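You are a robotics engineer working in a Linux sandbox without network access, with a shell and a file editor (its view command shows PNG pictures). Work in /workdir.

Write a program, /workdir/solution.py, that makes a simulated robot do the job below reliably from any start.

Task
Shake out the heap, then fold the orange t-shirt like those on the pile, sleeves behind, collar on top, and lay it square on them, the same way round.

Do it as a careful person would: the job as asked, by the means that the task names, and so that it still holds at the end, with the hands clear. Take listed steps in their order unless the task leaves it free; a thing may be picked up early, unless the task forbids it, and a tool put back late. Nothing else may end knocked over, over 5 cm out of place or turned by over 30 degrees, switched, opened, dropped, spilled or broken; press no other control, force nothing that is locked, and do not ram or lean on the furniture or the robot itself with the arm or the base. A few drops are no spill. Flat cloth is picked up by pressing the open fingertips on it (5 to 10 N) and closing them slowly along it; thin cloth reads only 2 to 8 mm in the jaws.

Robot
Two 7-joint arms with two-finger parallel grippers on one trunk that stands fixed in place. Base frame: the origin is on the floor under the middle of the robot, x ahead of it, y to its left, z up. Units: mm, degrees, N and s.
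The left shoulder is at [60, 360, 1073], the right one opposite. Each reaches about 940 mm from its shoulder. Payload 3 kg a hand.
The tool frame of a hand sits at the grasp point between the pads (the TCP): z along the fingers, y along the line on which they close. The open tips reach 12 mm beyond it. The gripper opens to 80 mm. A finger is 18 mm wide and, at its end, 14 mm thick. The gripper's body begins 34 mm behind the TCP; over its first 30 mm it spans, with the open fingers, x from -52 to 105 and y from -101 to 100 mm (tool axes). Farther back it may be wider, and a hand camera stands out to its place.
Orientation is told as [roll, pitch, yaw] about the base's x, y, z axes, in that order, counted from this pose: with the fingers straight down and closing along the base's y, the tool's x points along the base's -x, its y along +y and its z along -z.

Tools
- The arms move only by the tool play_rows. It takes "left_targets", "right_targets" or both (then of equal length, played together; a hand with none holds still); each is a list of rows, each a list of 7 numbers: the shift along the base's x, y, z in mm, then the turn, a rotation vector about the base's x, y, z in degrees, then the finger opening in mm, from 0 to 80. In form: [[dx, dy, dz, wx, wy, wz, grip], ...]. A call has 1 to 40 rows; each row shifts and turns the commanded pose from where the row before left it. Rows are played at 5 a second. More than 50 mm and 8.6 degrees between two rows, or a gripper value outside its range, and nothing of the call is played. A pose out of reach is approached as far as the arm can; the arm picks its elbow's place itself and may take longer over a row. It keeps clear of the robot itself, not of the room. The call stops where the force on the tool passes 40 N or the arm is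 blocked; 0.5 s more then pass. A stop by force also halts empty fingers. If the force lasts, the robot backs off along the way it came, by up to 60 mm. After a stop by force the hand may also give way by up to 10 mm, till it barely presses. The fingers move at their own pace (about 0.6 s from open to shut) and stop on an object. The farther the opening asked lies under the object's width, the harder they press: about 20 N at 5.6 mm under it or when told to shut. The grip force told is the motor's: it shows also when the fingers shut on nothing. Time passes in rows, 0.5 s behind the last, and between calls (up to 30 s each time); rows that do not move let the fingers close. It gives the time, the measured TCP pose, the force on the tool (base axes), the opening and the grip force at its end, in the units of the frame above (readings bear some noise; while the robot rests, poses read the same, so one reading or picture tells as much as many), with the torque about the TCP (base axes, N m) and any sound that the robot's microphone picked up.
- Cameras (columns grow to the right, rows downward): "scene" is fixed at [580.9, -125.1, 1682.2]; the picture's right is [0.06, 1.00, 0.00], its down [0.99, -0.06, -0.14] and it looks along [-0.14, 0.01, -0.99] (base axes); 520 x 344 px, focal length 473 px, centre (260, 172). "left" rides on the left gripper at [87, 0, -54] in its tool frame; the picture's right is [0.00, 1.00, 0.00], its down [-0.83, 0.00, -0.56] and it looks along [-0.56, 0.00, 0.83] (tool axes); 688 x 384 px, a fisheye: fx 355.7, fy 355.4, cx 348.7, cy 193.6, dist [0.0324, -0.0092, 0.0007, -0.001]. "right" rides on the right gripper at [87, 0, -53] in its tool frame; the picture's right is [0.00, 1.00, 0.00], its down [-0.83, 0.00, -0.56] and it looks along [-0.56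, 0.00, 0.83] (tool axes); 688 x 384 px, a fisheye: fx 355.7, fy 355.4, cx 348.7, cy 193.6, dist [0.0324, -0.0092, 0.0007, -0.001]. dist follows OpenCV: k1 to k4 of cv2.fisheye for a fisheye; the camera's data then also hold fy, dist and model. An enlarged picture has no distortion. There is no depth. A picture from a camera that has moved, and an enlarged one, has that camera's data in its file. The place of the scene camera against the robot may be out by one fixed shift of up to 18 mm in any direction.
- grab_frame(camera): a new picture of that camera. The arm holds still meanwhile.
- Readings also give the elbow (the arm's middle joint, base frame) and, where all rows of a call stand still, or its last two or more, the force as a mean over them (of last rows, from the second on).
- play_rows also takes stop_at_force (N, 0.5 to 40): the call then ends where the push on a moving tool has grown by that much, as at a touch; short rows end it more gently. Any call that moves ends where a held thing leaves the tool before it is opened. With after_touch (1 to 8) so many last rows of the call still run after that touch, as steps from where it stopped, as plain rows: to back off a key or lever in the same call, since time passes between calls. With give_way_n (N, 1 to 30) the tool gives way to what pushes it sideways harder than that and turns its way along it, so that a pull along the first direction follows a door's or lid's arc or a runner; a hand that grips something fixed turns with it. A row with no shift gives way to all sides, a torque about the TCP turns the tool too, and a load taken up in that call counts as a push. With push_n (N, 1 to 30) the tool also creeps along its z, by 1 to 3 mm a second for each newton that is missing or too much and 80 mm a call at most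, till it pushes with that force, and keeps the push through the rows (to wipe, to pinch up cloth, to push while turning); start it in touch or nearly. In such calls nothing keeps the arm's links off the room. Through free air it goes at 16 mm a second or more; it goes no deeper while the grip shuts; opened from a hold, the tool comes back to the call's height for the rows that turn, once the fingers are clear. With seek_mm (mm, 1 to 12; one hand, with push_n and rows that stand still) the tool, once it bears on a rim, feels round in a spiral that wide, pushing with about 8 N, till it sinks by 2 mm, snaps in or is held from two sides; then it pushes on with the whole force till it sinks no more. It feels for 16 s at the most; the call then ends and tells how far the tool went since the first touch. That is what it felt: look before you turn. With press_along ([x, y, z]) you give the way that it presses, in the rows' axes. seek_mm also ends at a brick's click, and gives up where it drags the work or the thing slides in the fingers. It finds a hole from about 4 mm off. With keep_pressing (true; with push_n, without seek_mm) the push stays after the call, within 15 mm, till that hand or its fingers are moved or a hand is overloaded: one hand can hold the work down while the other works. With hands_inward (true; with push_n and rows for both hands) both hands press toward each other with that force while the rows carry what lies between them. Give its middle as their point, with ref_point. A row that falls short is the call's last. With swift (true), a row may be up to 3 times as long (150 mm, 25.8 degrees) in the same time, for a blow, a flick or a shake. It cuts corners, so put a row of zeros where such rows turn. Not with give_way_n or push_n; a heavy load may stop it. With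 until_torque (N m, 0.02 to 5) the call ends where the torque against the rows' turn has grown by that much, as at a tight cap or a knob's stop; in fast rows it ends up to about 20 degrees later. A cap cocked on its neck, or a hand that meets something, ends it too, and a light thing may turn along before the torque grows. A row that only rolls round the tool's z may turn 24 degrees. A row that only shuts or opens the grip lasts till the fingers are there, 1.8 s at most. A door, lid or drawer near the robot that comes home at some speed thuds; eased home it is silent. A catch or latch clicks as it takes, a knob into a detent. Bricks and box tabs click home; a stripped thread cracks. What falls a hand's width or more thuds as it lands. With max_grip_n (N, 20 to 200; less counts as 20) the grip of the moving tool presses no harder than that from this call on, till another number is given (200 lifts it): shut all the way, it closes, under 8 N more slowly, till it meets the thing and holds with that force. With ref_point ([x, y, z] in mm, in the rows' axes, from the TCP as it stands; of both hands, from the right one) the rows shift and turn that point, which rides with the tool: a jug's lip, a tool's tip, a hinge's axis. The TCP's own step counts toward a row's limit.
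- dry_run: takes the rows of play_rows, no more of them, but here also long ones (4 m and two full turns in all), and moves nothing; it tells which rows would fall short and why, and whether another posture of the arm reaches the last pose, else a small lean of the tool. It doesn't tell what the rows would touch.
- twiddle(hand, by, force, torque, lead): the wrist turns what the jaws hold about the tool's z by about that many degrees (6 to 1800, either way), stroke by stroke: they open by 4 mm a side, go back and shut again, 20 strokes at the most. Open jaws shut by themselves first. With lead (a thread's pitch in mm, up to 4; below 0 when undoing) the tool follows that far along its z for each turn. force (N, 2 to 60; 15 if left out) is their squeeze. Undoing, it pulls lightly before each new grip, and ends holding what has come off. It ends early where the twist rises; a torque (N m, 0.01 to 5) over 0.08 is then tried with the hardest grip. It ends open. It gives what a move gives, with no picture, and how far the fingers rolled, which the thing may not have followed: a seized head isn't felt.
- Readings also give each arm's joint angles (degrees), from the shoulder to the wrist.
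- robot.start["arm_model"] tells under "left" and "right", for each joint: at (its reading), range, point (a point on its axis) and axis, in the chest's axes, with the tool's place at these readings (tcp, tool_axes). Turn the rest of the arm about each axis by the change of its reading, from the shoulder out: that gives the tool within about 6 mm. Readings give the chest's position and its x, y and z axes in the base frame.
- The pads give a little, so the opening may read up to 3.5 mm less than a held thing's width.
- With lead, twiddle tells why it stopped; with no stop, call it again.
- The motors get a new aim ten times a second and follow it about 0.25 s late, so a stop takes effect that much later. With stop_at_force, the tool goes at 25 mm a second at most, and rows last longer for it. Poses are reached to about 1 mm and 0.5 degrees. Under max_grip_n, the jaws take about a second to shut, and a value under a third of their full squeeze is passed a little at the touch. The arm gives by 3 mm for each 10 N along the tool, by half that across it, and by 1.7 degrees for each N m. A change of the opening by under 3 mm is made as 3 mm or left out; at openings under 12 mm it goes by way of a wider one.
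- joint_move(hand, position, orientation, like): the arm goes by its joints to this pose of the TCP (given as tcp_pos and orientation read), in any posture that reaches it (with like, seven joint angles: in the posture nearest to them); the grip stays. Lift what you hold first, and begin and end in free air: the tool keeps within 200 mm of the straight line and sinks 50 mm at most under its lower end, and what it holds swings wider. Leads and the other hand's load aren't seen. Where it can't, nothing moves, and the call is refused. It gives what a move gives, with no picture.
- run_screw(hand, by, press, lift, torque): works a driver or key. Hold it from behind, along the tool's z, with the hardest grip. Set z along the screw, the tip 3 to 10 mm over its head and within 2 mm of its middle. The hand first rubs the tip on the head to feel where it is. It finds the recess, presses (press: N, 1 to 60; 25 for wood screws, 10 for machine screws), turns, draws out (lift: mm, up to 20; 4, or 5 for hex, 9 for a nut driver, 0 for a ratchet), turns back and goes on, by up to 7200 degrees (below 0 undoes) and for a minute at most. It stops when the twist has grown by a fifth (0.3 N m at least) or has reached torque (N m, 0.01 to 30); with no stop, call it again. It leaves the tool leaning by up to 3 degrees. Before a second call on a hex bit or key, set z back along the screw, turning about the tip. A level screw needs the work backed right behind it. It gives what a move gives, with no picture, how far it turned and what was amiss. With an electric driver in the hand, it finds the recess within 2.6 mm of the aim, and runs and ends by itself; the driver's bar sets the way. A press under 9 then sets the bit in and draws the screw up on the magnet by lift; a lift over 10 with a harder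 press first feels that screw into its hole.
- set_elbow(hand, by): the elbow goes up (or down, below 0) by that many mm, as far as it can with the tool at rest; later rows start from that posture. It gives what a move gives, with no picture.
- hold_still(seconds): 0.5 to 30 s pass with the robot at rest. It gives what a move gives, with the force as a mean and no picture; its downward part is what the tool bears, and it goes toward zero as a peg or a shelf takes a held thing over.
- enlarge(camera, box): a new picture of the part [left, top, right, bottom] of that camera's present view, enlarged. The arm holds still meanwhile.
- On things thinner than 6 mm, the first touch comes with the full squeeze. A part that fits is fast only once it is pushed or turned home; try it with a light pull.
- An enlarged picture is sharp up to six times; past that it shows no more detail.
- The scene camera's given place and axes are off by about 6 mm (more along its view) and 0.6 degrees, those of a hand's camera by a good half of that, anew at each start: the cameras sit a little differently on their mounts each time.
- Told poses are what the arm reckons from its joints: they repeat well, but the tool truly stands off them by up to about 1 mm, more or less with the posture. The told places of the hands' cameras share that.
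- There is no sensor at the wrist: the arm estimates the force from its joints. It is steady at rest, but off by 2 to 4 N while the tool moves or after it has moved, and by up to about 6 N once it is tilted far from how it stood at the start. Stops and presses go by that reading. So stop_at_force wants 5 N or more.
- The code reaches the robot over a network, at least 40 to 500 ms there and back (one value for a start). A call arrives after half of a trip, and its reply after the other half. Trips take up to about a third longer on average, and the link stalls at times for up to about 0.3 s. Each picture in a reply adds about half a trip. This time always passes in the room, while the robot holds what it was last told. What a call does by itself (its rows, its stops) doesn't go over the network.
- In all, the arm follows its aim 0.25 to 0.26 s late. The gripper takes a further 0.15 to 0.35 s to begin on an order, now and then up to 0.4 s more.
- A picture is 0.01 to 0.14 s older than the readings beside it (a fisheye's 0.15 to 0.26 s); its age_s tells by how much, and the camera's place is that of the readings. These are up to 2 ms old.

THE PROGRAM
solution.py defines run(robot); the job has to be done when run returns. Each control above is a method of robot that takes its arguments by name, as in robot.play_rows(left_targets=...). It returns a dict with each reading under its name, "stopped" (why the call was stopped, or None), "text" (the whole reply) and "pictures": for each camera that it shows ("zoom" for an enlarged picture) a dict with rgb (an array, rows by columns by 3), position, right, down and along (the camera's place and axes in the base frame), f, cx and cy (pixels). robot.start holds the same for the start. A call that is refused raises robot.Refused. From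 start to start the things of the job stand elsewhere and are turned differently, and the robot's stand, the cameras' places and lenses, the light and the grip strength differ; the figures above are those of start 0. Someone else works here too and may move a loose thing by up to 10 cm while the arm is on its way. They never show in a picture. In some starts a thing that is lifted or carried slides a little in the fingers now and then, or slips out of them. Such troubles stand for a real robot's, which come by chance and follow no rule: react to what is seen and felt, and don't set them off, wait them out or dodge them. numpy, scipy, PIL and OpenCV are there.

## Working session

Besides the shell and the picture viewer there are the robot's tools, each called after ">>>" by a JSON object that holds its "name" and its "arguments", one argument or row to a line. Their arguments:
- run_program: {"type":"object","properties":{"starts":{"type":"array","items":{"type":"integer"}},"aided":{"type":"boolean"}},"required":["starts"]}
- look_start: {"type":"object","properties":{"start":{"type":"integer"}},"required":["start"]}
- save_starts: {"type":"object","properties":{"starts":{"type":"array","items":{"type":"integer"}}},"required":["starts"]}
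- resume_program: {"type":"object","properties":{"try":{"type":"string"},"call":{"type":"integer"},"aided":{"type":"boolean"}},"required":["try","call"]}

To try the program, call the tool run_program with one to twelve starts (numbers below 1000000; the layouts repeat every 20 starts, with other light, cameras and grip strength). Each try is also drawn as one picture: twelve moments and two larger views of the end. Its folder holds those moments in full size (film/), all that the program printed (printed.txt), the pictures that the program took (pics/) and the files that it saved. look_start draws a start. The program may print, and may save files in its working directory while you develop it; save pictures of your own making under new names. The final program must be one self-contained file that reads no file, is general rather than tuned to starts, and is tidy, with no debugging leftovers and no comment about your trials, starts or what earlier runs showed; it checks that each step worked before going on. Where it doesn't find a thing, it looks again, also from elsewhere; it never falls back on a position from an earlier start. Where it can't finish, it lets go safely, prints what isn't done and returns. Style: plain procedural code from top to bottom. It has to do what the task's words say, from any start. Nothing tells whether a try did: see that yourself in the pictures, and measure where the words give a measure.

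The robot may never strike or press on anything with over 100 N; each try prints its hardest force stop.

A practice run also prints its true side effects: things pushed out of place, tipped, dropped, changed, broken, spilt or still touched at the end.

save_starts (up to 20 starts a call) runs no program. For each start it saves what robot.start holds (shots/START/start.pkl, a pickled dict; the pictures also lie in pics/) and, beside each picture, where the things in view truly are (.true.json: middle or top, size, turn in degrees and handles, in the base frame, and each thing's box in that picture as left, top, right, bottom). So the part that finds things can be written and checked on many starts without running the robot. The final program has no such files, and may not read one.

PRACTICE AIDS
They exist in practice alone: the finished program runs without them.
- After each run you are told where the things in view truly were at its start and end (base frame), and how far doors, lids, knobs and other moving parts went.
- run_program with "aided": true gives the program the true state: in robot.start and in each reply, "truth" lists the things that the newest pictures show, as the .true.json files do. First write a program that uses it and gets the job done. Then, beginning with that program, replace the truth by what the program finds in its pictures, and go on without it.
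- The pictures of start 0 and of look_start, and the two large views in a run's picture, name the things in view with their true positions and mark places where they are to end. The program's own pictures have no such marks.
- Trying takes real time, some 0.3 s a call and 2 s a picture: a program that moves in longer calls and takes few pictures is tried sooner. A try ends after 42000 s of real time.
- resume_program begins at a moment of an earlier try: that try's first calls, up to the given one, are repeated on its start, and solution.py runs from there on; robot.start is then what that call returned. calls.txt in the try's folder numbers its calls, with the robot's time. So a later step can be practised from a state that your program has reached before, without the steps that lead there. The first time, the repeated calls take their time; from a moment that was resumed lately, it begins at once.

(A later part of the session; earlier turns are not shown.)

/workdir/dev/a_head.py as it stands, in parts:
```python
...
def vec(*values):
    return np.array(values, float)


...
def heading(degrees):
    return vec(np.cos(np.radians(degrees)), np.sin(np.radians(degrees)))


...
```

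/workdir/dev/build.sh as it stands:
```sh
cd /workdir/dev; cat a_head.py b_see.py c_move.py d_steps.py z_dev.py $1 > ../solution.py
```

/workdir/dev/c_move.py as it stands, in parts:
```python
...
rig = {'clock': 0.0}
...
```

```bash
cd /workdir; cat dev/a_head.py dev/b_see.py
```

```text
import cv2
import numpy as np
from scipy.ndimage import binary_fill_holes
from scipy.optimize import minimize
from scipy.spatial.transform import Rotation

SIDE = {'left': 1.0, 'right': -1.0}
OTHER = {'left': 'right', 'right': 'left'}

# Plan views: cell [i, j] shows the table at x = CORNER[0] + i * CELL, y = CORNER[1] + j * CELL.
CELL = 2.0
CORNER = np.array([340.0, -490.0])
CELLS = (330, 590)

# The flat shirt: u across it from its middle, v along it from the hem.
HALF_OUTLINE = [(160, 0), (160, 240), (195, 227), (253, 314), (140, 386), (54, 432), (30, 420)]
OUTLINE = np.array(HALF_OUTLINE + [(-u, v) for u, v in HALF_OUTLINE[::-1]], float)
LENGTH = 432.0


def vec(*values):
    return np.array(values, float)


def unit(v):
    return v / max(np.linalg.norm(v), 1e-9)


def heading(degrees):
    return vec(np.cos(np.radians(degrees)), np.sin(np.radians(degrees)))


def bearing(v):
    return float(np.degrees(np.arctan2(v[1], v[0])))


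def across(v):
    return vec(-v[1], v[0])


def wrap(degrees, period=360.0, middle=0.0):
    return (degrees - middle + period / 2) % period - period / 2 + middle


# ---------------------------------------------------------------- seeing

def plan_view(picture, height):
    """The picture as seen from straight above, for things at that height, and which cells it covers."""
    i, j = np.indices(CELLS)
    rays = np.dstack([CORNER[0] + i * CELL, CORNER[1] + j * CELL, np.full(CELLS, height)]) - picture['position']
    x, y, z = (rays @ np.array(picture[axis]) for axis in ('right', 'down', 'along'))
    if picture.get('model') == 'fisheye':
        radius = np.hypot(x, y) + 1e-9
        angle = np.arctan2(radius, z)
        scale = angle * (1 + sum(k * angle ** (2 * n + 2) for n, k in enumerate(picture['dist']))) / radius
    else:
        scale = 1 / np.maximum(z, 1e-3)
    column = (picture['cx'] + picture['f'] * x * scale).astype(np.float32)
    row = (picture['cy'] + picture.get('fy', picture['f']) * y * scale).astype(np.float32)
    rgb = picture['rgb']
    covered = (z > 0) & (column > 0) & (row > 0) & (column < rgb.shape[1] - 1) & (row < rgb.shape[0] - 1)
    return cv2.remap(rgb, column, row, cv2.INTER_LINEAR).astype(np.float32), covered


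def tints(plan, covered):
    """Log ratios red/green and green/blue and log brightness, each counted from the bare wood's."""
    logs = np.log(cv2.GaussianBlur(plan, (0, 0), 0.8) + 6)
    red, yellow, light = logs[..., 0] - logs[..., 1], logs[..., 1] - logs[..., 2], logs[..., 1]
    warm = covered & (red > 0.04) & (yellow > 0.12) & (plan[..., 0] > 70)
    if warm.sum() < 500:
        raise Setback('the table is not in view')
    wood = warm & (red < np.percentile(red[warm], 25) + 0.1)
    return [(layer - np.median(layer[wood])) * covered for layer in (red, yellow, light)]


def largest_patch(mask):
    mask = cv2.morphologyEx(mask.astype(np.uint8), cv2.MORPH_OPEN, np.ones((3, 3), np.uint8))
    count, labels, stats, _ = cv2.connectedComponentsWithStats(mask)
    if count < 2:
        return np.zeros(mask.shape, bool)
    return binary_fill_holes(labels == 1 + np.argmax(stats[1:, cv2.CC_STAT_AREA]))


def places(mask):
    return np.argwhere(mask) * CELL + CORNER


def orange_patch(picture, height):
    """The shirt's outline, and the cells that have the colours of its print."""
    plan, covered = plan_view(picture, height)
    red, yellow, light = tints(plan, covered)
    return largest_patch((red > 0.15) & (yellow > -0.1) & (plan[..., 0] > 40)), covered & (red < 0.08)


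def cut(polygon, normal, offset):
    """The part of the polygon where point @ normal <= offset."""
    depth = polygon @ normal - offset
    kept = []
    for k in range(len(polygon)):
        if (depth[k - 1] < 0) != (depth[k] < 0):
            kept.append(polygon[k] + (polygon[k - 1] - polygon[k]) * depth[k] / (depth[k] - depth[k - 1]))
        if depth[k] < 0:
            kept.append(polygon[k])
    return np.array(kept).reshape(-1, 2)


def folded(lie, points):
    """Points of the flat shirt after the fold of a lie (x, y, turn, fold direction, fold offset)."""
    normal = heading(lie[3])
    beyond = np.maximum(points @ normal - lie[4], 0)
    return points - np.multiply.outer(2 * beyond - np.minimum(beyond, 8), normal)


def on_table(lie, points):
    along = heading(lie[2])
    return lie[:2] + (folded(lie, np.array(points, float)) - (0, 260)) @ np.array([along, across(along)])


def silhouette(lie):
    canvas = np.zeros(CELLS, np.uint8)
    normal = heading(lie[3])
    for piece in (cut(OUTLINE, normal, lie[4]), cut(OUTLINE, -normal, -lie[4])):
        if len(piece) > 2:
            cells = (on_table(lie, piece) - CORNER) / CELL
            cv2.fillPoly(canvas, [np.int32(cells[:, ::-1] * 16)], 1, shift=4)
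    return canvas


def fit_lie(mask, guesses):
    """The lie whose silhouette matches the mask best, and the share of the area that it leaves unmatched."""
    seen = mask.astype(np.uint8)

    def misfit(lie):
        return cv2.countNonZero(cv2.bitwise_xor(silhouette(lie), seen)) / max(mask_area, 1)

    mask_area = cv2.countNonZero(seen)
    results = []
    for lie in sorted(guesses, key=misfit)[:8]:
        for size in (1.0, 0.4):
            simplex = np.vstack([lie, lie + size * np.diag([20, 20, 6, 6, 20])])
            lie = minimize(misfit, lie, method='Nelder-Mead', options={'initial_simplex': simplex, 'maxfev': 220}).x
        results.append((lie, misfit(lie)))
    return min(results, key=lambda result: result[1])


def lies_around(mask):
    """Lies, flat or folded once, that cover about as much as the mask and have the same middle."""
    middle = places(mask).mean(0)
    folds = [(0, 400)] + [(way, 230 * heading(way)[1] + out) for way in range(0, 360, 15) for out in (10, 45, 80, 120, 160)]
    lies = []
    for way, offset in folds:
        shape = silhouette(vec(670, 100, 0, way, offset)) > 0
        if abs(shape.sum() / mask.sum() - 1.04) < 0.12 or offset == 400:
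            u, v = places(shape).mean(0) - (670, 100)
            lies += [vec(*(middle - u * heading(turn) - v * heading(turn + 90)), turn, way, offset) for turn in range(0, 360, 10)]
    return lies


def match_part(mask, lie, side, window):
    """Shifts and turns a flat lie till its outline within the window (u from, u to, v from, v to) follows the mask's.

    Gives that lie and how far the two outlines lie apart on average."""
    u, v = np.meshgrid(np.arange(window[0], window[1], CELL) * side, np.arange(window[2], window[3], CELL))
    points = np.c_[u.ravel(), v.ravel()]
    shape = np.zeros(u.shape, np.uint8)
    cv2.fillPoly(shape, [np.int32((OUTLINE - window[::2]) / CELL * 16)], 255, shift=4)
    border = np.count_nonzero(cv2.Canny(shape, 50, 100))
    pivot, seen = points.mean(0), mask.astype(np.float32)

    def moved(change):
        turned = vec(0, 0, lie[2] + change[2], 0, 400)
        return vec(*(on_table(flat, pivot) + change[:2] - on_table(turned, pivot)), *turned[2:])

    def apart(change):
        cells = ((on_table(moved(change), points) - CORNER) / CELL).astype(np.float32).reshape(*u.shape, 2)
        return np.abs(cv2.remap(seen, cells[..., 1], cells[..., 0], cv2.INTER_LINEAR) - shape / 255).sum() * CELL / border

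    flat = vec(*lie[:3], 0, 400)
    simplex = np.vstack([np.zeros(3), np.diag([12, 12, 5])])
    best = minimize(apart, np.zeros(3), method='Nelder-Mead', options={'initial_simplex': simplex, 'xatol': 0.3, 'fatol': 0.02})
    return moved(best.x), best.fun


def box_of(mask, along):
    """Middle, lengthwise direction (the one nearer to along), length and width of the mask's box."""
    points = places(mask).astype(np.float32)
    turn = wrap(cv2.minAreaRect(points)[2], 90, bearing(along))
    axes = np.array([heading(turn), across(heading(turn))])
    low, high = np.percentile(points @ axes.T, [0.3, 99.7], axis=0)
    return (low + high) / 2 @ axes, axes[0], *(high - low + 3)


def find_pile(picture, height):
    """Middle, collar direction, length and width of the blue shirt on top of the pile."""
    plan, covered = plan_view(picture, height)
    red, yellow, light = tints(plan, covered)
    wood = largest_patch(covered & (np.abs(red) < 0.12) & (np.abs(yellow) < 0.25))
    table = cv2.fillConvexPoly(np.zeros(CELLS, np.uint8), cv2.convexHull(np.argwhere(wood)[:, ::-1].copy()), 1) > 0
    blue = table & (red < -0.35) & (yellow < -0.45)
    mask = largest_patch(blue)
    printed = cv2.erode((mask & ~blue).astype(np.uint8), np.ones((3, 3), np.uint8)) > 0
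    if mask.sum() * CELL ** 2 < 20000 or printed.sum() < 30:
        raise Setback('the pile is not in view')
    return box_of(mask, places(mask).mean(0) - places(printed).mean(0))
```

```bash
cd /workdir; cat dev/c_move.py
```

```text
# ---------------------------------------------------------------- moving

class Setback(Exception):
    """A step did not work; the text says which."""


rig = {'clock': 0.0}
hands = {'left': {'nod': 0.0}, 'right': {'nod': 0.0}}
TIP = 12.0
SWIFT = 90.0
MIDDLE = vec(630, -90)


def tool(pose):
    """The rotation of a pose (x, y, z, yaw, lean x, lean y): fingers down, turned by yaw, tips leaning that way."""
    return Rotation.from_rotvec([pose[5], -pose[4], 0], degrees=True) * Rotation.from_euler('z', pose[3], degrees=True)


def from_shoulder(name, pos):
    return pos[:3] - vec(60, SIDE[name] * 360, 1073)


def note(reply):
    for name, hand in hands.items():
        if name + '_tcp_pos' in reply:
            pos = np.array(reply[name + '_tcp_pos'], float)
            turn = Rotation.from_euler('xyz', reply[name + '_orientation'], degrees=True)
            fingers = turn.apply([0, 0, -1])
            lean = unit(fingers[:2]) * np.degrees(np.arccos(min(-fingers[2], 1)))
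            yaw = bearing((tool(vec(0, 0, 0, 0, *lean)).inv() * turn).apply([1, 0, 0]))
            hand['pose'] = vec(*pos, wrap(yaw, 360, bearing(from_shoulder(name, pos)) - SIDE[name] * 45), *lean)
            hand.update(gap=reply[name + '_finger_gap'], joints=reply[name + '_joint angles'], orientation=reply[name + '_orientation'])
    rig['clock'] = reply.get('clock', rig['clock'])
    return reply


def within_arm(name, pose):
    """The pose, with the fingertips leaning outward by as much more as the arm needs to reach it with ease."""
    out = from_shoulder(name, pose)
    leans = pose[4:] + np.outer(np.arange(0, 51), unit(out[:2]))
    angle = np.radians(np.linalg.norm(leans, axis=1))
    fingers = np.c_[np.radians(leans) * np.sinc(angle / np.pi)[:, None], -np.cos(angle)]
    along = fingers @ out
    stretch = np.hypot(along - 207, np.sqrt(out @ out - along ** 2) - 88)
    stretch[1:][pose[2] + 34 * np.cos(angle[1:]) - 108 * np.sin(angle[1:]) < rig['table'] + 5] = np.inf
    return vec(*pose[:4], *leans[np.argmax(stretch <= max(stretch.min(), 698))])


def at(name, spot, height, yaw=None, grip=None, lean=(0.0, 0.0)):
    """A waypoint (pose, grip) with the fingertips at that height over a spot of the table."""
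    yaw = yaw_of(name) if yaw is None else yaw
    return within_arm(name, vec(*spot, rig['table'] + TIP + height, yaw, *(lean + hands[name]['nod'] * heading(yaw)))), grip


def play(rows, **options):
    count = max(map(len, rows.values()))
    rows = {name: own + [[0] * 6 + [own[-1][6]]] * (count - len(own)) for name, own in rows.items()}
    for first in range(0, count, 40):
        part = {name + '_targets': [[float(x) for x in row] for row in rows[name][first:first + 40]] for name in rows}
        reply = note(rig['robot'].play_rows(**part, **options))
        for name in rows:
            hands[name]['grip'] = part[name + '_targets'][-1][6]
        if reply['stopped']:
            raise Setback('a move was stopped: %s' % reply['stopped'])
    return reply


def rows_along(poses, grip):
    return [[*(b - a)[:3], *(tool(b) * tool(a).inv()).as_rotvec(degrees=True), grip] for a, b in zip(poses, poses[1:])]


def glide(*stops, step=48.0, **options):
    """Goes through the stops in straight lines. A stop gives each moving hand its waypoint."""
    now = {name: (hand['pose'], hand['grip']) for name, hand in hands.items() if any(name in stop for stop in stops)}
    rows = {name: [] for name in now}
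    swift = step > 50
    for stop in stops:
        moves = [stop[name][0] - now[name][0] for name in stop]
        count = int(max(max(np.linalg.norm(m[:3]) / step, np.linalg.norm(m[3:]) / (14 if swift else 7.6)) for m in moves)) + 1
        for name in now:
            pose, grip = stop.get(name, now[name])
            grip = now[name][1] if grip is None else grip
            rows[name] += rows_along(np.linspace(now[name][0], pose, count + 1), grip) + [[0] * 6 + [grip]] * swift
            now[name] = pose, grip
    play(rows, **options, **({'swift': True} if swift else {}))
    if any(np.linalg.norm(hands[name]['pose'][:3] - now[name][0][:3]) > 35 for name in now):
        raise Setback('a hand did not get where it was to go')


def spot_of(name):
    return hands[name]['pose'][:2]


def yaw_of(name):
    return hands[name]['pose'][3]


def raised(name, by):
    return hands[name]['pose'] + (0, 0, by, 0, 0, 0), None


def parked(name):
    return at(name, (680, SIDE[name] * 440), 330, yaw=0.0, grip=80.0)


def viewpoint(name):
    return vec(525, SIDE[name] * 70, rig['table'] + 560, 0, -13, 0), 80.0


def picture_from(name):
    return note(rig['robot'].grab_frame(camera=name))['pictures'][name]


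def outline_from(name, height):
    mask, rig['pale'] = orange_patch(picture_from(name), rig['table'] + height)
    if mask.sum() * CELL ** 2 < 12000:
        raise Setback('the orange shirt is not in view')
    return mask


def stand_by(stop):
    """Takes the empty hands to high waypoints, and sets an arm right whose elbow has wandered."""
    for hand in hands.values():
        hand['nod'] = 0.0
    glide({name: stop.get(name) or parked(name) for name in hands}, step=SWIFT)
    for name, hand in hands.items():
        if abs(hand['joints'][2]) > 45:
            azimuth = bearing(from_shoulder(name, hand['pose']))
            like = [-SIDE[name] * azimuth, 15, 0, hand['joints'][3], 0, hand['joints'][5], SIDE[name] * (yaw_of(name) - azimuth)]
            try:
                note(rig['robot'].joint_move(hand=name, position=hand['pose'][:3].tolist(), orientation=list(hand['orientation']), like=like))
                log('posture', name, hand['joints'])
            except rig['robot'].Refused:
                log('posture refused')
                continue
    rig['robot'].hold_still(seconds=0.5)


def look(height=8.0):
    """The shirt's outline from above, seen by the right hand while the left is out of the way."""
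    stand_by({'right': viewpoint('right')})
    return outline_from('right', height)


def feel(name, depth):
    """Lowers a hand till its fingertips touch, goes back up and gives the height of what they met."""
    top = raised(name, 0)
    try:
        glide({name: raised(name, -depth)}, step=20, stop_at_force=6)
    except Setback:
        height = hands[name]['pose'][2] - TIP - 2
        glide({name: top})
        return height
    raise Setback('the %s hand felt nothing beneath it' % name)


def touch_down(name, spot, yaw, gap, level):
    """Waypoints above a spot and just over the cloth there, with both fingertips as level as the reach allows."""
    pose = at(name, spot, level + 15, yaw)[0]
    needed = np.linalg.norm(pose[4:])
    if needed and not hands[name]['nod']:
        outward = pose[4:] / needed
        sideways = heading(wrap(yaw, 180, bearing(outward)))
        nod = sideways * min(needed / max(sideways @ outward, 0.1), 14)
        pose[4:] = nod + max(needed - nod @ outward, 0) * outward
    return (pose + (0, 0, 100, 0, 0, 0), gap), (pose, gap)


def pinch_once(grasps, inset, gap, yaws, force, level=0.0):
    above, down = {}, {}
    for name, (tip, inward) in grasps.items():
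        above[name], down[name] = touch_down(name, tip + inset * inward, wrap(bearing(inward), 180, yaws[name]), gap, level)
        hands[name].update(depth=inset, ridge=gap / 2 - 4)
    if any(np.linalg.norm(above[name][0][:2] - spot_of(name)) > 40 for name in above):
        glide(above, step=48 if hands['left']['nod'] else SWIFT)
    glide(down)
    t0 = rig['clock']
    openings = np.r_[np.linspace(gap, 0, int(gap / 5.5) + 1), 0, 0]
    try:
        play({name: [[*(inward * (-1) ** k), 0, 0, 0, 0, opening] for k, opening in enumerate(openings)]
              for name, (tip, inward) in grasps.items()}, push_n=force)
    except Setback:
        play({name: [[0] * 7] * 2 for name in grasps})
    play({name: [[0, 0, 8, 0, 0, 0, 0], [0, 0, 10, 0, 0, 0, 0]] for name in grasps})
    log('PINCH', DEV['tag'], inset, gap, force, *[(name[0], hands[name]['gap']) for name in grasps], '%.1fs' % (rig['clock'] - t0))
    peek('pinch', list(grasps))


def pinch(grasps, swing=0.0, yaws=None, inset=22.0, gap=44.0, level=0.0, force=7):
    """Picks up cloth. A grasp is (tip, inward): a point of the outline and the way into the cloth from it."""
    if len(grasps) == 2 and not yaws and np.linalg.norm(grasps['left'][0] - grasps['right'][0]) < 280:
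        raise Setback('there is no room for both hands')
    yaws = yaws or {name: -SIDE[name] * 50 - swing / 2 for name in grasps}
    pinch_once(grasps, inset, gap, yaws, force, level)
    for deeper, force in ((4, 9), (12, 11)):
        missed = {name: grasps[name] for name in grasps if not holds(name)}
        gap = min(gap + 20, 80.0)
        if missed:
            play({name: [[0, 0, 5, 0, 0, 0, gap]] * 3 for name in missed})
            pinch_once(missed, inset + deeper, gap, yaws, force, level)
    check_hold(grasps)


def holds(name):
    return hands[name]['grip'] == 0 and hands[name]['gap'] > 0.8


def check_hold(names):
    for name in names:
        if not holds(name):
            raise Setback('the %s hand holds no cloth' % name)


def let_go(names, gap=40.0):
    glide(*[{name: (within_arm(name, raised(name, up)[0]), gap) for name in names} for up in (0, 10, 35, 125)])


def set_down():
    """Lays whatever the hands hold on the middle of the table and leaves them open above it."""
    holding = [name for name in hands if holds(name)]
    empty = [name for name in hands if name not in holding]
    if empty:
        let_go(empty)
        glide({name: parked(name) for name in empty})
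    if holding and max(hands[name]['pose'][2] for name in holding) > rig['table'] + 45:
        shift = MIDDLE - np.mean([spot_of(name) for name in holding], axis=0)
        glide(*[{name: at(name, spot_of(name) + share * shift, height) for name in holding} for share, height in ((0, 450), (1, 450), (1, 90))])
    if holding:
        let_go(holding)


def shake(names, stroke=(35, 0, -60), times=2):
    there_and_back = [[*stroke, 0, 0, 0, 0], [*-vec(*stroke), 0, 0, 0, 0]]
    play({name: there_and_back * times + [[0] * 7] * 3 for name in names}, swift=True)
    check_hold(names)
```

```bash
cd /workdir; cat dev/d_steps.py
```

```text
# ---------------------------------------------------------------- shaking out

WIDTH = 182.0
HEM_CORNER, SHOULDER, SLEEVE_TIP, PRINT = vec(160, 0), vec(128, 392), vec(253, 314), vec(0, 272)
FOLD = vec(105, 405)
RIDGE = 18.0


def tip_toward(mask, score, radius=45):
    """The point of the mask that scores highest, the more pointed the better, and the way into the cloth from it."""
    points = places(mask)
    crowded = cv2.GaussianBlur(mask.astype(np.float32), (0, 0), 24 / CELL)[mask]
    tip = points[np.argmax(score(points) - 150 * crowded)]
    return tip, unit(points[np.linalg.norm(points - tip, axis=1) < radius].mean(0) - tip)


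def trail_out():
    """Lifts the shirt by the right hand, shakes it and draws it out on the table, lowest point first."""
    start, end = vec(470, 190), vec(770, -425)
    glide({'right': at('right', spot_of('right'), 250)}, {'right': at('right', start, 570, yaw=0.0)})
    shake(['right'], *DEV['whip'])
    glide({'right': at('right', end, 45), 'left': viewpoint('left')})
    check_hold(['right'])


def chord_swing(direction=90):
    return wrap(direction - bearing(spot_of('left') - spot_of('right')))


def shake_out(mask, near=None):
    """Takes the shirt by two opposite ends, shakes it and lays it down."""
    middle = places(mask).mean(0)
    if near is None:
        tip, inward = tip_toward(mask, lambda points: 0.3 * np.linalg.norm(points - middle, axis=1))
    else:
        tip, inward = tip_toward(mask, lambda points: -0.5 * np.linalg.norm(points - near, axis=1))
    for enough in (445, 425, 400, 380):
        pinch({'right': (tip, inward)})
        trail_out()
        tip, inward = tip_toward(outline_from('left', 8), lambda points: np.linalg.norm(points - spot_of('right'), axis=1))
        length = np.linalg.norm(tip - spot_of('right'))
        log('rope', length)
        if length > enough:
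            break
        let_go(['right'])
        glide({'left': parked('left'), 'right': at('right', (spot_of('right') + tip) / 2, 170)}, step=SWIFT)
    else:
        raise Setback('the shirt does not hang out to its full length')
    pinch({'left': (tip, inward)}, swing=-25)
    span = np.linalg.norm(spot_of('left') - spot_of('right')) + 10
    yaws = {name: yaw_of(name) + chord_swing() for name in hands}

    def pair(x, height, slack=0.0):
        return {name: at(name, (x, SIDE[name] * (span - slack) / 2 - 20), height, yaw=yaws[name]) for name in hands}

    glide({name: at(name, spot_of(name), 150) for name in hands}, pair(700, 420))
    shake(hands)
    glide(pair(850, 370), pair(850, 330), pair(470, 30), pair(440, 10, 8))
    check_hold(hands)
    let_go(hands)


def lies_free(lie, point):
    """Whether no distant part of the shirt lies on or under this point of it."""
    normal = heading(lie[3])
    beyond = point @ normal - lie[4]
    twin = point - 2 * beyond * normal
    return abs(beyond) < 45 or cv2.pointPolygonTest(OUTLINE.astype(np.float32), tuple(map(float, twin)), True) < -15


def front_is_up(mask, lie):
    """Whether the part of the shirt that is not folded over lies front up, going by the print."""
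    inner = cv2.erode(mask.astype(np.uint8), np.ones((9, 9), np.uint8)) > 0
    near = np.linalg.norm(places(inner & rig['pale']) - on_table(lie, PRINT), axis=1) < 75
    log('print cells', near.sum())
    return (near.sum() > 6) != (PRINT @ heading(lie[3]) > lie[4])


def end_of(mask, middle, outward, within=400):
    offsets = places(mask) - middle
    ahead = (offsets @ outward)[np.abs(offsets @ across(outward)) < 4]
    return middle + outward * ahead[ahead < within].max(initial=0)


def side_grasps(mask, lie, side, hem, shoulder):
    """Grasps near two points of one side, at the hem and at the shoulder, set on the outline as it is seen."""
    expected = on_table(lie, hem * (side, 1))
    outward = unit(expected - on_table(lie, (hem + (-40, 40)) * (side, 1)))
    hem = tip_toward(mask, lambda points: (points - expected) @ outward - 0.4 * np.linalg.norm(points - expected, axis=1), 40)
    expected = on_table(lie, shoulder * (side, 1))
    outward = unit(expected - on_table(lie, shoulder * (side, 1) - (0, 20)))
    edge = end_of(mask, expected - 60 * outward, outward, 100)
    shoulder = edge if np.linalg.norm(edge - expected) < 35 or (edge - expected) @ outward < 0 else expected, -outward
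    shoulder_hand = 'left' if shoulder[0][1] > hem[0][1] else 'right'
    return {OTHER[shoulder_hand]: hem, shoulder_hand: shoulder}, shoulder_hand


def lay_flat(mask, lie, side, hem=HEM_CORNER, shoulder=SHOULDER):
    """Hangs the shirt from one side, shakes it and lays it down front up."""
    grasps, shoulder_hand = side_grasps(mask, lie, side, hem, shoulder)
    way = side * SIDE[shoulder_hand] * (1 if front_is_up(mask, lie) else -1)
    pinch(grasps, swing=wrap(90 - bearing(grasps['left'][0] - grasps['right'][0])), inset=23.0, gap=58.0)
    span = np.linalg.norm(spot_of('left') - spot_of('right'))
    swing, drop, half = chord_swing(), shoulder[0] + SLEEVE_TIP[0] - RIDGE, np.clip(span + 12, 345, 390) / 2
    log('way', way, 'sense', SIDE[shoulder_hand], 'swing', swing, 'span', span)
    yaws = {name: yaw_of(name) + swing for name in hands}
    middle = (spot_of('left') + spot_of('right')) / 2

    def pair(x, height):
        return {name: at(name, (x, SIDE[name] * half - 35), height, yaw=yaws[name]) for name in hands}

    first, last = (375, 845) if way > 0 else (890, 440)
    glide({name: at(name, middle + SIDE[name] * span / 2 * heading(90 - swing / 2), 220, yaw=yaws[name] - swing / 2) for name in hands},
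          pair(630 - way * 130, drop + 70))
    shake(hands)
    glide(pair(first, drop + 40), pair(last - way * 60, 45), pair(last, 14))
    check_hold(hands)
    let_go(hands)


def fold_line(mask, lie, side):
    """Where one side's fold meets the shoulder and the hem, and how unsure that is: under 1 if that side lies flat."""
    whole, apart = match_part(mask, lie, side, (-70, 290, -40, 470))
    top, top_apart = match_part(mask, whole, side, (-70, 170, 350, 470))
    hem, hem_apart = match_part(mask, whole, side, (50, 200, -40, 130))
    ends = on_table(top, vec(FOLD[0] * side, FOLD[1])), on_table(hem, vec(FOLD[0] * side, 0))
    doubts = [apart / 11, top_apart / 2.8, hem_apart / 3.3, (FOLD[1] - np.linalg.norm(ends[0] - ends[1])) / 38, abs(top[2] - hem[2]) / 15]
    log('line', side, np.round(doubts, 2))
    return ends, max(doubts)


# ---------------------------------------------------------------- folding

def fold_sides(ends, side):
    """Hangs the shirt from the line between the ends and lays it down with both sides underneath."""
    collar = unit(ends[0] - ends[1])
    collar_hand = 'left' if collar[1] > 0 else 'right'
    sense = SIDE[collar_hand]
    goal = heading(sense * 60)
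    pinch({collar_hand: (ends[0], -collar), OTHER[collar_hand]: (ends[1], collar)}, swing=wrap(bearing(goal) - bearing(collar)), inset=24.0, gap=72.0)
    swing = chord_swing(bearing(sense * goal))
    half = max(np.linalg.norm(spot_of('left') - spot_of('right')) + 6, FOLD[1] - sum(hand['depth'] for hand in hands.values())) / 2
    yaws = {name: yaw_of(name) + swing for name in hands}
    forward = side * across(goal)
    edge = vec(635 - 15 * forward[0], -95) - 10 * goal - (WIDTH / 2 - 8) * forward

    def path(name):
        held = FOLD[0] - hands[name]['ridge']
        hanging, top = held + SLEEVE_TIP[0], held + DEV['far'][name != collar_hand]
        first = 2 * top - hanging - 15
        steps = (first, hanging + 70), (first, hanging + 25), (top + 25, top - 16), (top - 15, top - 16), (25, 26), (0, 14)
        return [at(name, edge + ahead * forward + SIDE[name] * sense * half * goal, height, yaws[name]) for ahead, height in steps]

    stops = [{'left': left, 'right': right} for left, right in zip(path('left'), path('right'))]
    glide({name: at(name, spot_of(name) + 60 * side * across(collar), 200) for name in hands}, stops[0])
    shake(hands)
    glide(*stops[1:], step=36)
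    check_hold(hands)
    let_go(hands, 30.0)
    return goal


def print_of(mask):
    inner = cv2.erode(mask.astype(np.uint8), np.ones((5, 5), np.uint8)) > 0
    cells = places(inner & rig['pale'])
    if len(cells) < 200:
        raise Setback('the print does not show on top')
    return cells


def sides_of(mask, middle, collar, stations):
    """How far the outline lies to the left and to the right of the box's axis, at stations along it."""
    return np.array([[(end_of(mask, middle + ahead * collar, out) - middle) @ out for out in (across(collar), -across(collar))] for ahead in stations])


def fold_in_half(mask, collar, pile):
    """Lifts the strip by the middle of both its edges and lays it double on the pile, collar on top."""
    middle, collar, length, width = box_of(mask, collar)
    crease = middle + (DEV['crease'] - length / 2) * collar
    outward = {name: SIDE[name] * across(collar) for name in hands}
    grasps = {name: (end_of(mask, crease, outward[name]), -outward[name]) for name in hands}
    yaws = {name: bearing(collar) - SIDE[name] * 90 for name in hands}
    for hand in hands.values():
        hand['nod'] = 15.0
    glide({name: at(name, grasps[name][0] + 90 * outward[name], 200, yaws[name], 44.0) for name in hands})
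    room = np.linalg.norm(grasps['left'][0] - grasps['right'][0]) / 2 - 50
    kind, gap, inset, force, roll = DEV['half']
    pinch(grasps, yaws=yaws, inset=min(inset, room), gap=gap, force=force)
    if kind == 'again':
        glide({name: raised(name, 22) for name in hands})
        play({name: [[0, 0, 0, 0, 0, 0, 70]] * 3 for name in hands})
        pinch(grasps, yaws=yaws, inset=min(inset + 12, room), gap=70.0)
        for hand in hands.values():
            hand['ridge'] = 38.0
    if kind == 'clamp':
        glide({name: raised(name, 36) for name in hands})
        for name in hands:
            play({name: [[0, 0, 0, 0, 0, 0, 66]] * 3})
            glide({name: at(name, grasps[name][0] + min(inset + 14, room) * grasps[name][1], 22)})
            play({name: [[0, 0, 0, 0, 0, 0, g] for g in (50, 34, 18, 0, 0, 0)]})
            log('clamp', name, hands[name]['gap']); peek('clamp', [name])
            hands[name]['ridge'] = 40.0
        check_hold(hands)
    half = np.linalg.norm(spot_of('left') - spot_of('right')) / 2 + 2
    crease = (spot_of('left') + spot_of('right')) / 2
    swing = wrap(pile[2] - bearing(collar))
    for hand in hands.values():
        hand['nod'] += roll
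    glide(*[{name: at(name, crease + SIDE[name] * half * heading(bearing(collar) + 90 + share * swing), 200 + 110 * min(3 * share, 1), yaws[name] + share * swing)
             for name in hands} for share in (0, 0.33, 0.67, 1)], step=35)
    way = heading(pile[2])

    def stop(share, lift=0.0):
        """That share of the cloth still hangs, the rest lies on the pile."""
        hang = {name: share * (225 - hands[name]['ridge']) for name in hands}
        return {name: at(name, pile[:2] + (1.03 * hang[name] + hands[name]['ridge'] - 114) * way + SIDE[name] * half * across(way),
                         rig['pile'] + lift + np.hypot(hang[name], 18), yaws[name] + swing, lean=PITCH[name] * way) for name in hands}

    glide(stop(1, 45), step=40)
    play({name: [[0] * 7] * 4 for name in hands})
    peek('hang3', ['left', 'right'])
    glide(*[stop(share) for share in np.linspace(1, 0, 9)], step=34)
    check_hold(hands)
    peek('down3', ['left'])
    let_go(hands, 34.0)
    glide({name: at(name, spot_of(name) + SIDE[name] * 110 * heading(65), 260) for name in hands})


# ---------------------------------------------------------------- the pile

PITCH = {'left': 8.0, 'right': 28.0}


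def view_pile(spot):
    stand_by({'left': (vec(spot[0] + 25, spot[1] - 10, rig['table'] + 420, 0, -34, 0), 80.0)})
    return picture_from('left')


def pile_near(spot):
    """Place (x, y, direction of the collar) of the pile."""
    middle, way, length, width = find_pile(view_pile(spot), rig['table'] + rig['pile'] - 6)
    return vec(*middle, bearing(way))


def within_reach(pile):
    """The nearest place to the pile's right where both hands can lay the shirt on it."""
    turn = pile[2] - np.clip(pile[2] - 5, 0, 25)
    spots = pile[:2] + np.outer(np.arange(0, 260, 5), heading((pile[2] + turn) / 2 - 107))
    farthest = spots + 115 * heading(turn) - 60 * heading(turn + 90) - (60, -360)
    return vec(*spots[np.argmax(np.linalg.norm(farthest, axis=1) < 875)], turn)


def slide_pile(pile, goal, lean):
    """Pushes the pile sideways with both fingertips of the left hand; leaning, the hand stays clear of a shirt on top."""
    way = heading(pile[2])
    side = np.sign((pile - goal)[:2] @ across(way))
    slip = 0.25 * ((goal - pile)[:2] @ heading((pile[2] + goal[2]) / 2))
    aside = np.clip(-94 * unit((goal - pile)[:2]) @ way, -30, 30)

    def stop(share, off, height):
        x, y, turn = pile + share * (goal - pile)
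        outward = side * heading(turn + 90)
        yaw = wrap(bearing(outward), 360, -90) if lean else wrap(bearing(outward), 180, -20)
        spot = (x, y) + (aside + share * slip) * heading(turn) + (WIDTH / 2 + 10 + lean / 15 + off) * outward
        return {'left': at('left', spot, height, yaw, 80.0, -lean * outward)}

    glide(stop(0, 45, 190), stop(0, 30, 60))
    glide(stop(0, 30, 9), stop_at_force=15)
    glide(*[stop(share, 0, 9 + 7 * share) for share in np.linspace(0, 1, 5)], step=22)
    peek('push', ['left'])
    glide(stop(1, 30, 18), stop(1, 45, 190))


def take_off_pile(mask):
    """Moves the shirt from the pile back to the middle of the table."""
    tip, inward = tip_toward(mask, lambda points: -0.5 * points[:, 1])
    pinch({'left': (tip, inward)}, inset=35.0, gap=60.0, level=rig['pile'] + 20)
    set_down()
```

```bash
cd /workdir; cat dev/z_dev.py dev/e10.py; cat dev/m10.py dev/mock.py
```

```text
# ---------------------------------------------------------------- dev
import pickle, time, traceback
DEV = {'n': 0, 't0': time.time(), 'truth': {}, 'clock': 0}
STARTS = {0: [627, 122, 1006], 1: [618, 158, 1015], 2: [581, 116, 1105], 3: [679, 44, 1062], 4: [407, 55, 1051], 5: [478, 78, 1003], 6: [664, 152, 1054], 7: [561, 141, 1084], 8: [522, 151, 1047], 9: [581, 108, 1013], 10: [534, 130, 1033], 11: [478, 81, 1011], 12: [526, 98, 1112], 13: [678, 135, 1110], 14: [629, 152, 1067], 15: [407, 56, 1072], 16: [536, 118, 1042], 17: [596, 154, 1105], 18: [630, 117, 1096], 19: [538, 139, 1008]}

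def fmt(x):
    if isinstance(x, (np.ndarray, list, tuple)):
        return '[' + ','.join(fmt(y) for y in x) + ']'
    if isinstance(x, (float, np.floating)):
        return '%.3f' % x if 0 < abs(x) < 1 else ('%.1f' % x if abs(x) < 100 else '%.0f' % x)
    return str(x)

def log(*a):
    with open('log.txt', 'a') as f:
        f.write('%4.0f %5.1f ' % (time.time() - DEV['t0'], DEV['clock']) + ' '.join(fmt(x) for x in a) + '\n')

_note = note
def note(reply):
    _note(reply)
    DEV['clock'] = reply.get('clock', DEV['clock'])
    for t in reply.get('truth') or []:
        DEV['truth'][t['name'][:5] + ('_top' if t['name'].startswith('folded') and t['centre'][2] > 765 else '')] = t
    return reply

_play = play
def play(rows, **options):
    import sys
    f = sys._getframe(1); who = []
    while f and len(who) < 3 and f.f_code.co_name != 'run':
        who.append(f.f_code.co_name); f = f.f_back
    want = {n: hands[n]['pose'][:3] + np.sum(np.array(rows[n], float)[:, :3], 0) for n in rows}
    try:
        r = _play(rows, **options)
    except Setback as e:
        log('   STOP', '<'.join(who), str(e), *[(n[0], hands[n]['pose'][:3]) for n in rows]); raise
    if max(np.linalg.norm(want[n] - hands[n]['pose'][:3]) for n in rows) > 25 and not options.get('push_n'): log('TEXT', ' | '.join(l for l in r['text'].split('\n') if not l.startswith(('left_', 'right_', 'chest', 'truth')))[:500])
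    DEV['calls'] = DEV.get('calls', 0) + 1
    log('   ', '<'.join(who), *['%s %s miss %.0f gap %.1f F %s J %s' % (n[0].upper(), fmt(hands[n]['pose'][:3]), np.linalg.norm(want[n] - hands[n]['pose'][:3]), hands[n]['gap'], fmt(np.round(r[n + '_wrist_force']).astype(int)), fmt(np.round(r[n + '_joint angles']).astype(int))) for n in rows])
    return r

def save(p, tag):
    DEV['n'] += 1
    pickle.dump((p, dict(DEV['truth'])), open('%02d_%s.pkl' % (DEV['n'], tag), 'wb'))
    t = DEV['truth'].get('small', {})
    log('pic', DEV['n'], tag, *[t.get(k) for k in ('own_corners', 'neck', 'lies_open', 'top_z')])

_picture_from = picture_from
def picture_from(name):
    p = _picture_from(name)
    save(p, DEV.get('tag', 'look'))
    return p

def peek(tag, cams=('scene',)):
    for c in cams:
        save(note(rig['robot'].grab_frame(camera=c))['pictures'][c], tag + '_' + c)

def stage(tag):
    DEV['tag'] = tag
    log('STAGE', tag)

def begin(robot):
    rig['robot'] = robot
    rig['table'] = 738.0
    note(robot.start)
    for name, hand in hands.items():
        hand['grip'] = 0.0 if hand['gap'] < 13 else min(80.0, hand['gap'])
    p = np.array(robot.start['left_tcp_pos'])
    DEV['v'] = min(STARTS, key=lambda k: np.linalg.norm(p - STARTS[k]))

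HALF = [('one', 80.0, 20.0, 7, 0), ('one', 80.0, 34.0, 7, 0), ('again', 50.0, 20.0, 7, 0), ('clamp', 50.0, 20.0, 7, 0),
        ('one', 64.0, 27.0, 7, 15), ('again', 50.0, 20.0, 7, 15), ('clamp', 50.0, 20.0, 7, 15), ('one', 80.0, 14.0, 7, 15), ('one', 70.0, 34.0, 16, 0)]
FAR = [(112, 98), (120, 100), (105, 95), (112, 105)]
ORDER = [0, 2, 3, 9, 1, 17, 13, 4, 10, 6, 18, 8, 5, 7, 11, 12, 14, 15, 16, 19]

def truth_pile():
    P = DEV['truth']['folde_top']; Q = DEV['truth'].get('folde', P)
    return vec(*P['centre'][:2]), P['yaw'] + 90, vec(*Q['centre'][:2]), Q['yaw'] + 90

def report(tag, mask, collar, stations):
    middle, collar, length, width = box_of(mask, collar)
    t = DEV['truth']['small']
    frame = np.array([collar, across(collar)])
    try:
        boat = (print_of(mask).mean(0) - middle) @ frame.T
    except Setback:
        boat = None
    log(tag, np.round(middle), round(bearing(collar)), 'L,W', round(length), round(width), 'fill', mask.sum() * 4 / length / width, 'top', t.get('top_z'))
    log('sides', np.round(sides_of(mask, middle, collar, stations)).astype(int), 'boat', boat)
    log('true', 'neck', np.round((vec(*t['neck'][:2]) - middle) @ frame.T).astype(int), np.round((np.array(t['own_corners'])[:, :2] - middle) @ frame.T).astype(int))

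def late(limit):
    if time.time() - DEV['t0'] > limit: raise TimeoutError('out of time')

def make_strip():
    """Shakes the shirt out and folds its sides under. Gives the strip's outline and the way of its collar."""
    collar, lays = None, 0
    while True:
        try:
            stage('strip' if collar is not None else 'spread')
            mask = look(8 if collar is None else 12)
            if collar is not None:
                report('strip', mask, collar, (-190, -100, 0, 100, 160))
                middle, along, length, width = box_of(mask, collar)
                widths = sides_of(mask, middle, along, (-190, 0, 160)).sum(1)
                collar = None
                if length > 405 and width < 222 and widths.min() > 150 and mask.sum() * CELL ** 2 > 0.86 * length * width:
                    return mask, along
                late(DEV['limit'] - 1700)
                if length > 385 and width < 260:
                    stage('relay')
                    lie = vec(*(middle + (260 - length / 2) * along), bearing(along) - 90, 0, 400)
                    lay_flat(mask, lie, -np.sign(along[1]), vec(widths[0] / 2, 0), vec(widths[2] / 2 - 22, 412))
                    lays = 1
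                    continue
            lie, misfit = fit_lie(mask, lies_around(mask))
            ends = {s: (on_table(lie, HEM_CORNER * (s, 1)), on_table(lie, SHOULDER * (s, 1))) for s in (1, -1)}
            hems = [s for s in ends if misfit < 0.24 and lies_free(lie, vec(145 * s, 15))]
            sides = [s for s in hems if lies_free(lie, vec(128 * s, 368)) and np.linalg.norm(ends[s][0] - ends[s][1]) > 285]
            log('lie', lie, misfit, sides)
            if lays and misfit < 0.24 and front_is_up(mask, lie):
                (line, doubt), side = min([(fold_line(mask, lie, s), s) for s in (1, -1)], key=lambda found: found[0][1])
                if doubt < 0.9 + 0.1 * lays:
                    late(DEV['limit'] - 1200)
                    stage('sides')
                    collar = fold_sides(line, side)
                    continue
            if not sides or lays > 3:
                late(DEV['limit'] - 2600)
                stage('heap')
                lays = 0
                shake_out(mask, min((ends[s][0] for s in hems), key=lambda spot: spot[1]) if hems else None)
                continue
            if lays and len(sides) == 2:
                side = min(sides, key=lambda s: fold_line(mask, lie, s)[1])
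            else:
                side = max(sides, key=lambda s: abs((ends[s][0] - ends[s][1])[1]) + np.linalg.norm(ends[s][0] - ends[s][1]))
            late(DEV['limit'] - 1700)
            stage('side')
            lays += 1
            lay_flat(mask, lie, side)
        except Setback as e:
            log('SETBACK', str(e))
            late(DEV['limit'] - 1200)
            lays += 4 * ('room' in str(e))
            set_down()

def run(robot):
    begin(robot)
    v = ORDER.index(DEV['v'])
    DEV.update(crease=202, limit=7600, whip=((35, 0, -60), 2))
    rig['pile'] = 44.0
    try:
        for cycle in range(3):
            DEV.update(half=HALF[(v + 4 * cycle + 3 * (v > 8)) % 9], far=FAR[(v + v // 4 + cycle) % 4])
            log('variant', DEV['half'], DEV['far'])
            mask, collar = make_strip()
            stage('pile')
            pile = pile_near((615, 430))
            home = DEV.setdefault('home', pile)
            goal = within_reach(pile)
            try:
                slide_pile(pile, goal, 0)
                pile = pile_near(goal)
                log('drawn', home, goal, pile, 'truth', truth_pile()[:2])
                stage('half')
                fold_in_half(mask, collar, pile)
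            except Setback as e:
                log('SETBACK', str(e))
                set_down()
                slide_pile(pile_near(pile), home, 0)
                continue
            stage('placed')
            packet, rig['pale'] = orange_patch(view_pile(pile), rig['table'] + 62)
            report('packet', packet, heading(pile[2]), (-85, 0, 65))
            log('on', truth_pile()[:2])
            glide({'left': (vec(*(pile[:2] - (150, 170)), 1000, 35, 8, 6), 80.0)}, step=SWIFT)
            peek('slant', ['left'])
            stage('back')
            try:
                slide_pile(pile, home, 45)
            except Setback as e:
                log('SETBACK', str(e))
                set_down()
            packet, rig['pale'] = orange_patch(view_pile(home), rig['table'] + 62)
            report('packet', packet, heading(home[2]), (-85, 0, 65))
            log('home', truth_pile()[:2])
            late(DEV['limit'] - 3200)
            stage('off')
            take_off_pile(packet)
    except Exception as e:
        log('END', traceback.format_exc()[-600:])
        print('ended', DEV.get('tag'), str(e)[:80])
from mock import *
os.makedirs('/tmp/mock',exist_ok=True); os.chdir('/tmp/mock')
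PILES={0:(594,464,24),1:(597,464,-29),2:(650,445,-2),3:(632,390,32),4:(624,480,-19),5:(629,476,-18),6:(630,390,25),7:(643,456,-21),8:(625,437,27),9:(593,415,-9),10:(621,396,21),11:(563,382,-2),13:(647,392,9),17:(604,434,26),18:(624,391,11)}
import arms,mock
mock.body=lambda h,q:arms.body(h,q)[0]
def jm(s,hand,position,orientation,like):
    s.P[hand]=np.array(position,float); s.T[hand]=geo.ori(*orientation); s.q[hand]=geo.ik(hand,s.P[hand],s.T[hand],like)[0]; return s.reply()
Robot.joint_move=jm
def trial(k,hyp,up):
    print('== layout',k,'hyp',hyp,'up',up); open('log.txt','w')
    G=load(); R=Robot(k); vec=G['vec']; M={'pile':vec(*PILES[k]),'state':'heap','strips':0}
    G['save']=lambda *a:None; G['front_is_up']=lambda *a:up or M['state']!='diag'
    G['DEV']['truth']['folde_top']={'centre':[0,0,771],'yaw':-90}; G['DEV']['truth']['small']={'neck':[0,0,0],'own_corners':np.zeros((4,3))}
    def after(name,f):
        g=G[name]
        def h(*a,**kw):
            r=g(*a,**kw); f(r,*a); return r
        G[name]=h
    after('slide_pile',lambda r,p,g,l:M.update(pile=g)); after('shake_out',lambda *a:M.update(state='diag')); after('lay_flat',lambda *a:M.update(state='flat'))
    after('fold_sides',lambda r,*a:M.update(state='strip',collar=r,strips=M['strips']+1)); after('fold_in_half',lambda *a:M.update(state='packet'))
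    def stop(*a): raise SystemExit
    after('take_off_pile',stop)
    G['find_pile']=lambda *a:(M['pile'][:2],G['heading'](M['pile'][2]),213,177)
    def patch(p,z):
        f=sys._getframe(2); tag=M['state']
        if tag=='heap':
            if f.f_locals['name']=='right': return poly(G,[(520,-200),(700,-240),(710,-80),(560,-30)])
            e=G['spot_of']('right'); d=G['unit'](vec(470,190)-e); M['n']=M.get('n',0)+1; L=490 if M['n']>1 else 400
            return poly(G,[e,e+300*d+60*G['across'](d),e+L*d,e+300*d-60*G['across'](d)])
        if tag=='flat': return G['silhouette'](vec(635,-25+(44,-44)[hyp%2],(0,180)[hyp%2],(0,180)[k//2%2],128))>0
        if tag=='diag':
            a,b=vec(440,215),vec(440,-255); A,C=vec(145,15),vec(-235,310)
            g=[(A,C),(C,A),(A*(-1,1),C*(-1,1)),(C*(-1,1),A*(-1,1)),(C,C*(-1,1))][hyp]
            n=-G['across'](G['unit'](g[1]-g[0])); lie=vec(0,0,G['bearing'](b-a)-G['bearing'](g[1]-g[0]),G['bearing'](n),g[0]@n)
            lie[:2]=(a+b)/2-G['on_table'](lie,(g[0]+g[1])/2); return G['silhouette'](lie)>0
        if tag=='strip': return rect(G,vec(615,-95),M['collar'],432,182 if M['strips']>1 else 230)
        return rect(G,M['pile'][:2],G['heading'](M['pile'][2]),215,182)
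    G['orange_patch']=lambda p,z:(patch(p,z),np.ones(G['CELLS'],bool))
    try: G['run'](R)
    except SystemExit: pass
    print('   clock %.0f'%R.t)
    for l in open('log.txt'):
        if any(w in l for w in ('END','File','Error','drawn','SETBACK')): print(l.rstrip()[:130])
for k in map(int,sys.argv[1:]): trial(k,k%4 if k%3 else (k+1)%4,k%2)
"""kinematic mock: python3 dev/mock.py variant kind"""
import sys,os; sys.path.insert(0,'/workdir/dev')
import geo, numpy as np, cv2, pickle
from scipy.spatial.transform import Rotation as Rot
from scipy.spatial.distance import cdist
def body(h,q):
    P,T,pts,ax=geo.fk(h,q,True); S=[]
    def cap(a,b,r):
        for t in np.linspace(0,1,8): S.append([*(a+t*(b-a)),r])
    cap(pts[3],pts[4],55); cap(pts[4],P-T[:,2]*207,55); cap(P-T[:,2]*260,P-T[:,2]*110,48)
    cap(P-T[:,2]*66-T[:,1]*70,P-T[:,2]*66+T[:,1]*70,34); cap(P-T[:,2]*66,P-T[:,2]*66+T[:,0]*85,28); cap(P,P-T[:,2]*40,14)
    return np.array(S)
class Refused(Exception): pass
class Robot:
    Refused=Refused
    def __init__(s,k):
        st=pickle.load(open(f'/workdir/shots/{k}/start.pkl','rb')); s.start=st; s.t=0
        s.q={h:np.array(st[h+'_joint angles'],float) for h in('left','right')}
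        s.P={};s.T={};s.g={}
        for h in s.q: s.P[h]=np.array(st[h+'_tcp_pos'],float); s.T[h]=geo.ori(*st[h+'_orientation']); s.g[h]=80
        s.floor=754.6
    def reply(s):
        r={'clock':s.t,'stopped':None,'text':'','pictures':{}}
        for h in s.q:
            r[h+'_tcp_pos']=s.P[h].copy(); r[h+'_orientation']=Rot.from_matrix(s.T[h]@geo.R0.T).as_euler('xyz',degrees=True)
            r[h+'_finger_gap']=max(s.g[h],3); r[h+'_wrist_force']=[0,0,0]; r[h+'_joint angles']=s.q[h]; r[h+'_grip_force']=0
        return r
    def play_rows(s,left_targets=None,right_targets=None,**o):
        R={h:v for h,v in(('left',left_targets),('right',right_targets)) if v}
        n=len(next(iter(R.values()))); assert n<=40 and all(len(v)==n for v in R.values())
        k=3 if o.get('swift') else 1; worst=0; near=1e9; low=1e9; lim=''
        if o.get('push_n'):
            for h in R: s.P[h]=s.P[h]+s.T[h][:,2]*min(80,(s.P[h][2]-s.floor)/-s.T[h][2,2])
        for i in range(n):
            for h in R:
                row=np.array(R[h][i]); assert np.linalg.norm(row[:3])<=50*k and np.linalg.norm(row[3:6])<=8.6*k and 0<=row[6]<=80,row
                s.P[h]=s.P[h]+row[:3]; s.T[h]=Rot.from_rotvec(row[3:6],degrees=True).as_matrix()@s.T[h]; s.g[h]=row[6]
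                s.q[h],e,a=geo.ik(h,s.P[h],s.T[h],s.q[h],30); worst=max(worst,e+3*a)
                lo,hi=np.array(geo.AM[h]['range']).T
                for j in np.where((s.q[h]<lo+4)|(s.q[h]>hi-4))[0]: lim=f'{h} J{j+1}={s.q[h][j]:.0f}'
                low=min(low,min((s.P[h]+s.T[h]@[x,y,-34])[2] for x,y in((-32,101),(32,101),(-32,-101),(32,-101),(105,30),(105,-30),(-52,0))))
            A,B=body('left',s.q['left']),body('right',s.q['right'])
            near=min(near,(cdist(A[:,:3],B[:,:3])-A[:,3:]-B[:,3]).min())
        s.t+=n*0.2+0.7
        f=sys._getframe(1); who=[]
        while f and f.f_code.co_name!='run':
            if f.f_code.co_name not in('play','glide'): who.append(f.f_code.co_name)
            f=f.f_back
        s.w=getattr(s,'w',0)+bool(worst>3 or near<-5 or low<742 or lim)
        if (worst>3 or near<-5 or low<742 or lim) and s.w<=6: print('  !! t=%.0f'%s.t,'<'.join(who),'miss %.0f near %.0f low %.0f'%(worst,near,low),lim,*[np.round(s.P[h]) for h in R])
        return s.reply()
    def grab_frame(s,camera):
        r=s.reply(); r['pictures']={camera:{}}; s.t+=0.4; return r
    def hold_still(s,seconds): s.t+=seconds; return s.reply()
def load():
    G={}; exec(compile(open('/workdir/solution.py').read(),'solution.py','exec'),G); return G
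def poly(G,pts):
    m=np.zeros(G['CELLS'],np.uint8); cv2.fillPoly(m,[np.int32(((np.array(pts)-G['CORNER'])/G['CELL'])[:,::-1])],1); return m>0
def rect(G,c,a,L,W):
    b=G['across'](a); return poly(G,[c+s*a*L/2+t*b*W/2 for s,t in((1,1),(1,-1),(-1,-1),(-1,1))])
```

```bash
cd /workdir/dev; python3 - <<'E'
s=open('d_steps.py').read()
s=s.replace("heading((pile[2] + turn) / 2 - 107))","heading((pile[2] + turn) / 2 - 110))").replace("axis=1) < 875)]","axis=1) < 885)]")
s=s.replace("vec(spot[0] + 25, spot[1] - 10, rig['table'] + 420, 0, -34, 0)","vec(min(spot[0] + 10, 615), spot[1] - 10, rig['table'] + 420, 0, -30, 0)")
open('d_steps.py','w').write(s)
E
sh build.sh e10.py; (timeout 550 python3 m10.py 3 17 13 4 10 > /tmp/ma.txt 2>&1 &) ; timeout 550 python3 m10.py 6 18 8 9 2 > /tmp/mb.txt 2>&1; sleep 5; cat /tmp/ma.txt /tmp/mb.txt
```

```text
== layout 3 hyp 0 up 1
   clock 249
   4 179.6 drawn [632,390,32.0] [631,235,7.0] [631,235,7.0] truth [[0.0,0.0],0]
   4 179.8 drawn [630,390,25.0] [618,256,5.0] [618,256,5.0] truth [[0.0,0.0],0]
== layout 17 hyp 1 up 1
   clock 249
   4 179.0 drawn [604,434,26.0] [592,284,5.0] [592,284,5.0] truth [[0.0,0.0],0]
   4 180.4 drawn [624,391,11.0] [600,279,5.0] [600,279,5.0] truth [[0.0,0.0],0]
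== layout 13 hyp 1 up 1
   clock 251
   4 179.4 drawn [647,392,9.0] [616,256,5.0] [616,256,5.0] truth [[0.0,0.0],0]
   4 180.0 drawn [625,437,27.0] [613,262,5.0] [613,262,5.0] truth [[0.0,0.0],0]
== layout 4 hyp 0 up 0
   clock 244
   4 181.0 drawn [624,480,-19.0] [555,395,-19.0] [555,395,-19.0] truth [[0.0,0.0],0]
   4 179.0 drawn [593,415,-9.0] [561,358,-9.0] [561,358,-9.0] truth [[0.0,0.0],0]
== layout 10 hyp 2 up 0
   clock 243
   4 180.2 drawn [621,396,21.0] [606,272,5.0] [606,272,5.0] truth [[0.0,0.0],0]
== layout 6 hyp 3 up 0
   clock 250
== layout 18 hyp 3 up 0
   clock 244
== layout 8 hyp 0 up 0
   clock 250
== layout 9 hyp 2 up 1
   clock 250
== layout 2 hyp 2 up 0
   clock 242
   4 180.2 drawn [621,396,21.0] [606,272,5.0] [606,272,5.0] truth [[0.0,0.0],0]
   4 180.4 drawn [650,445,-2.0] [594,306,-2.0] [594,306,-2.0] truth [[0.0,0.0],0]
```

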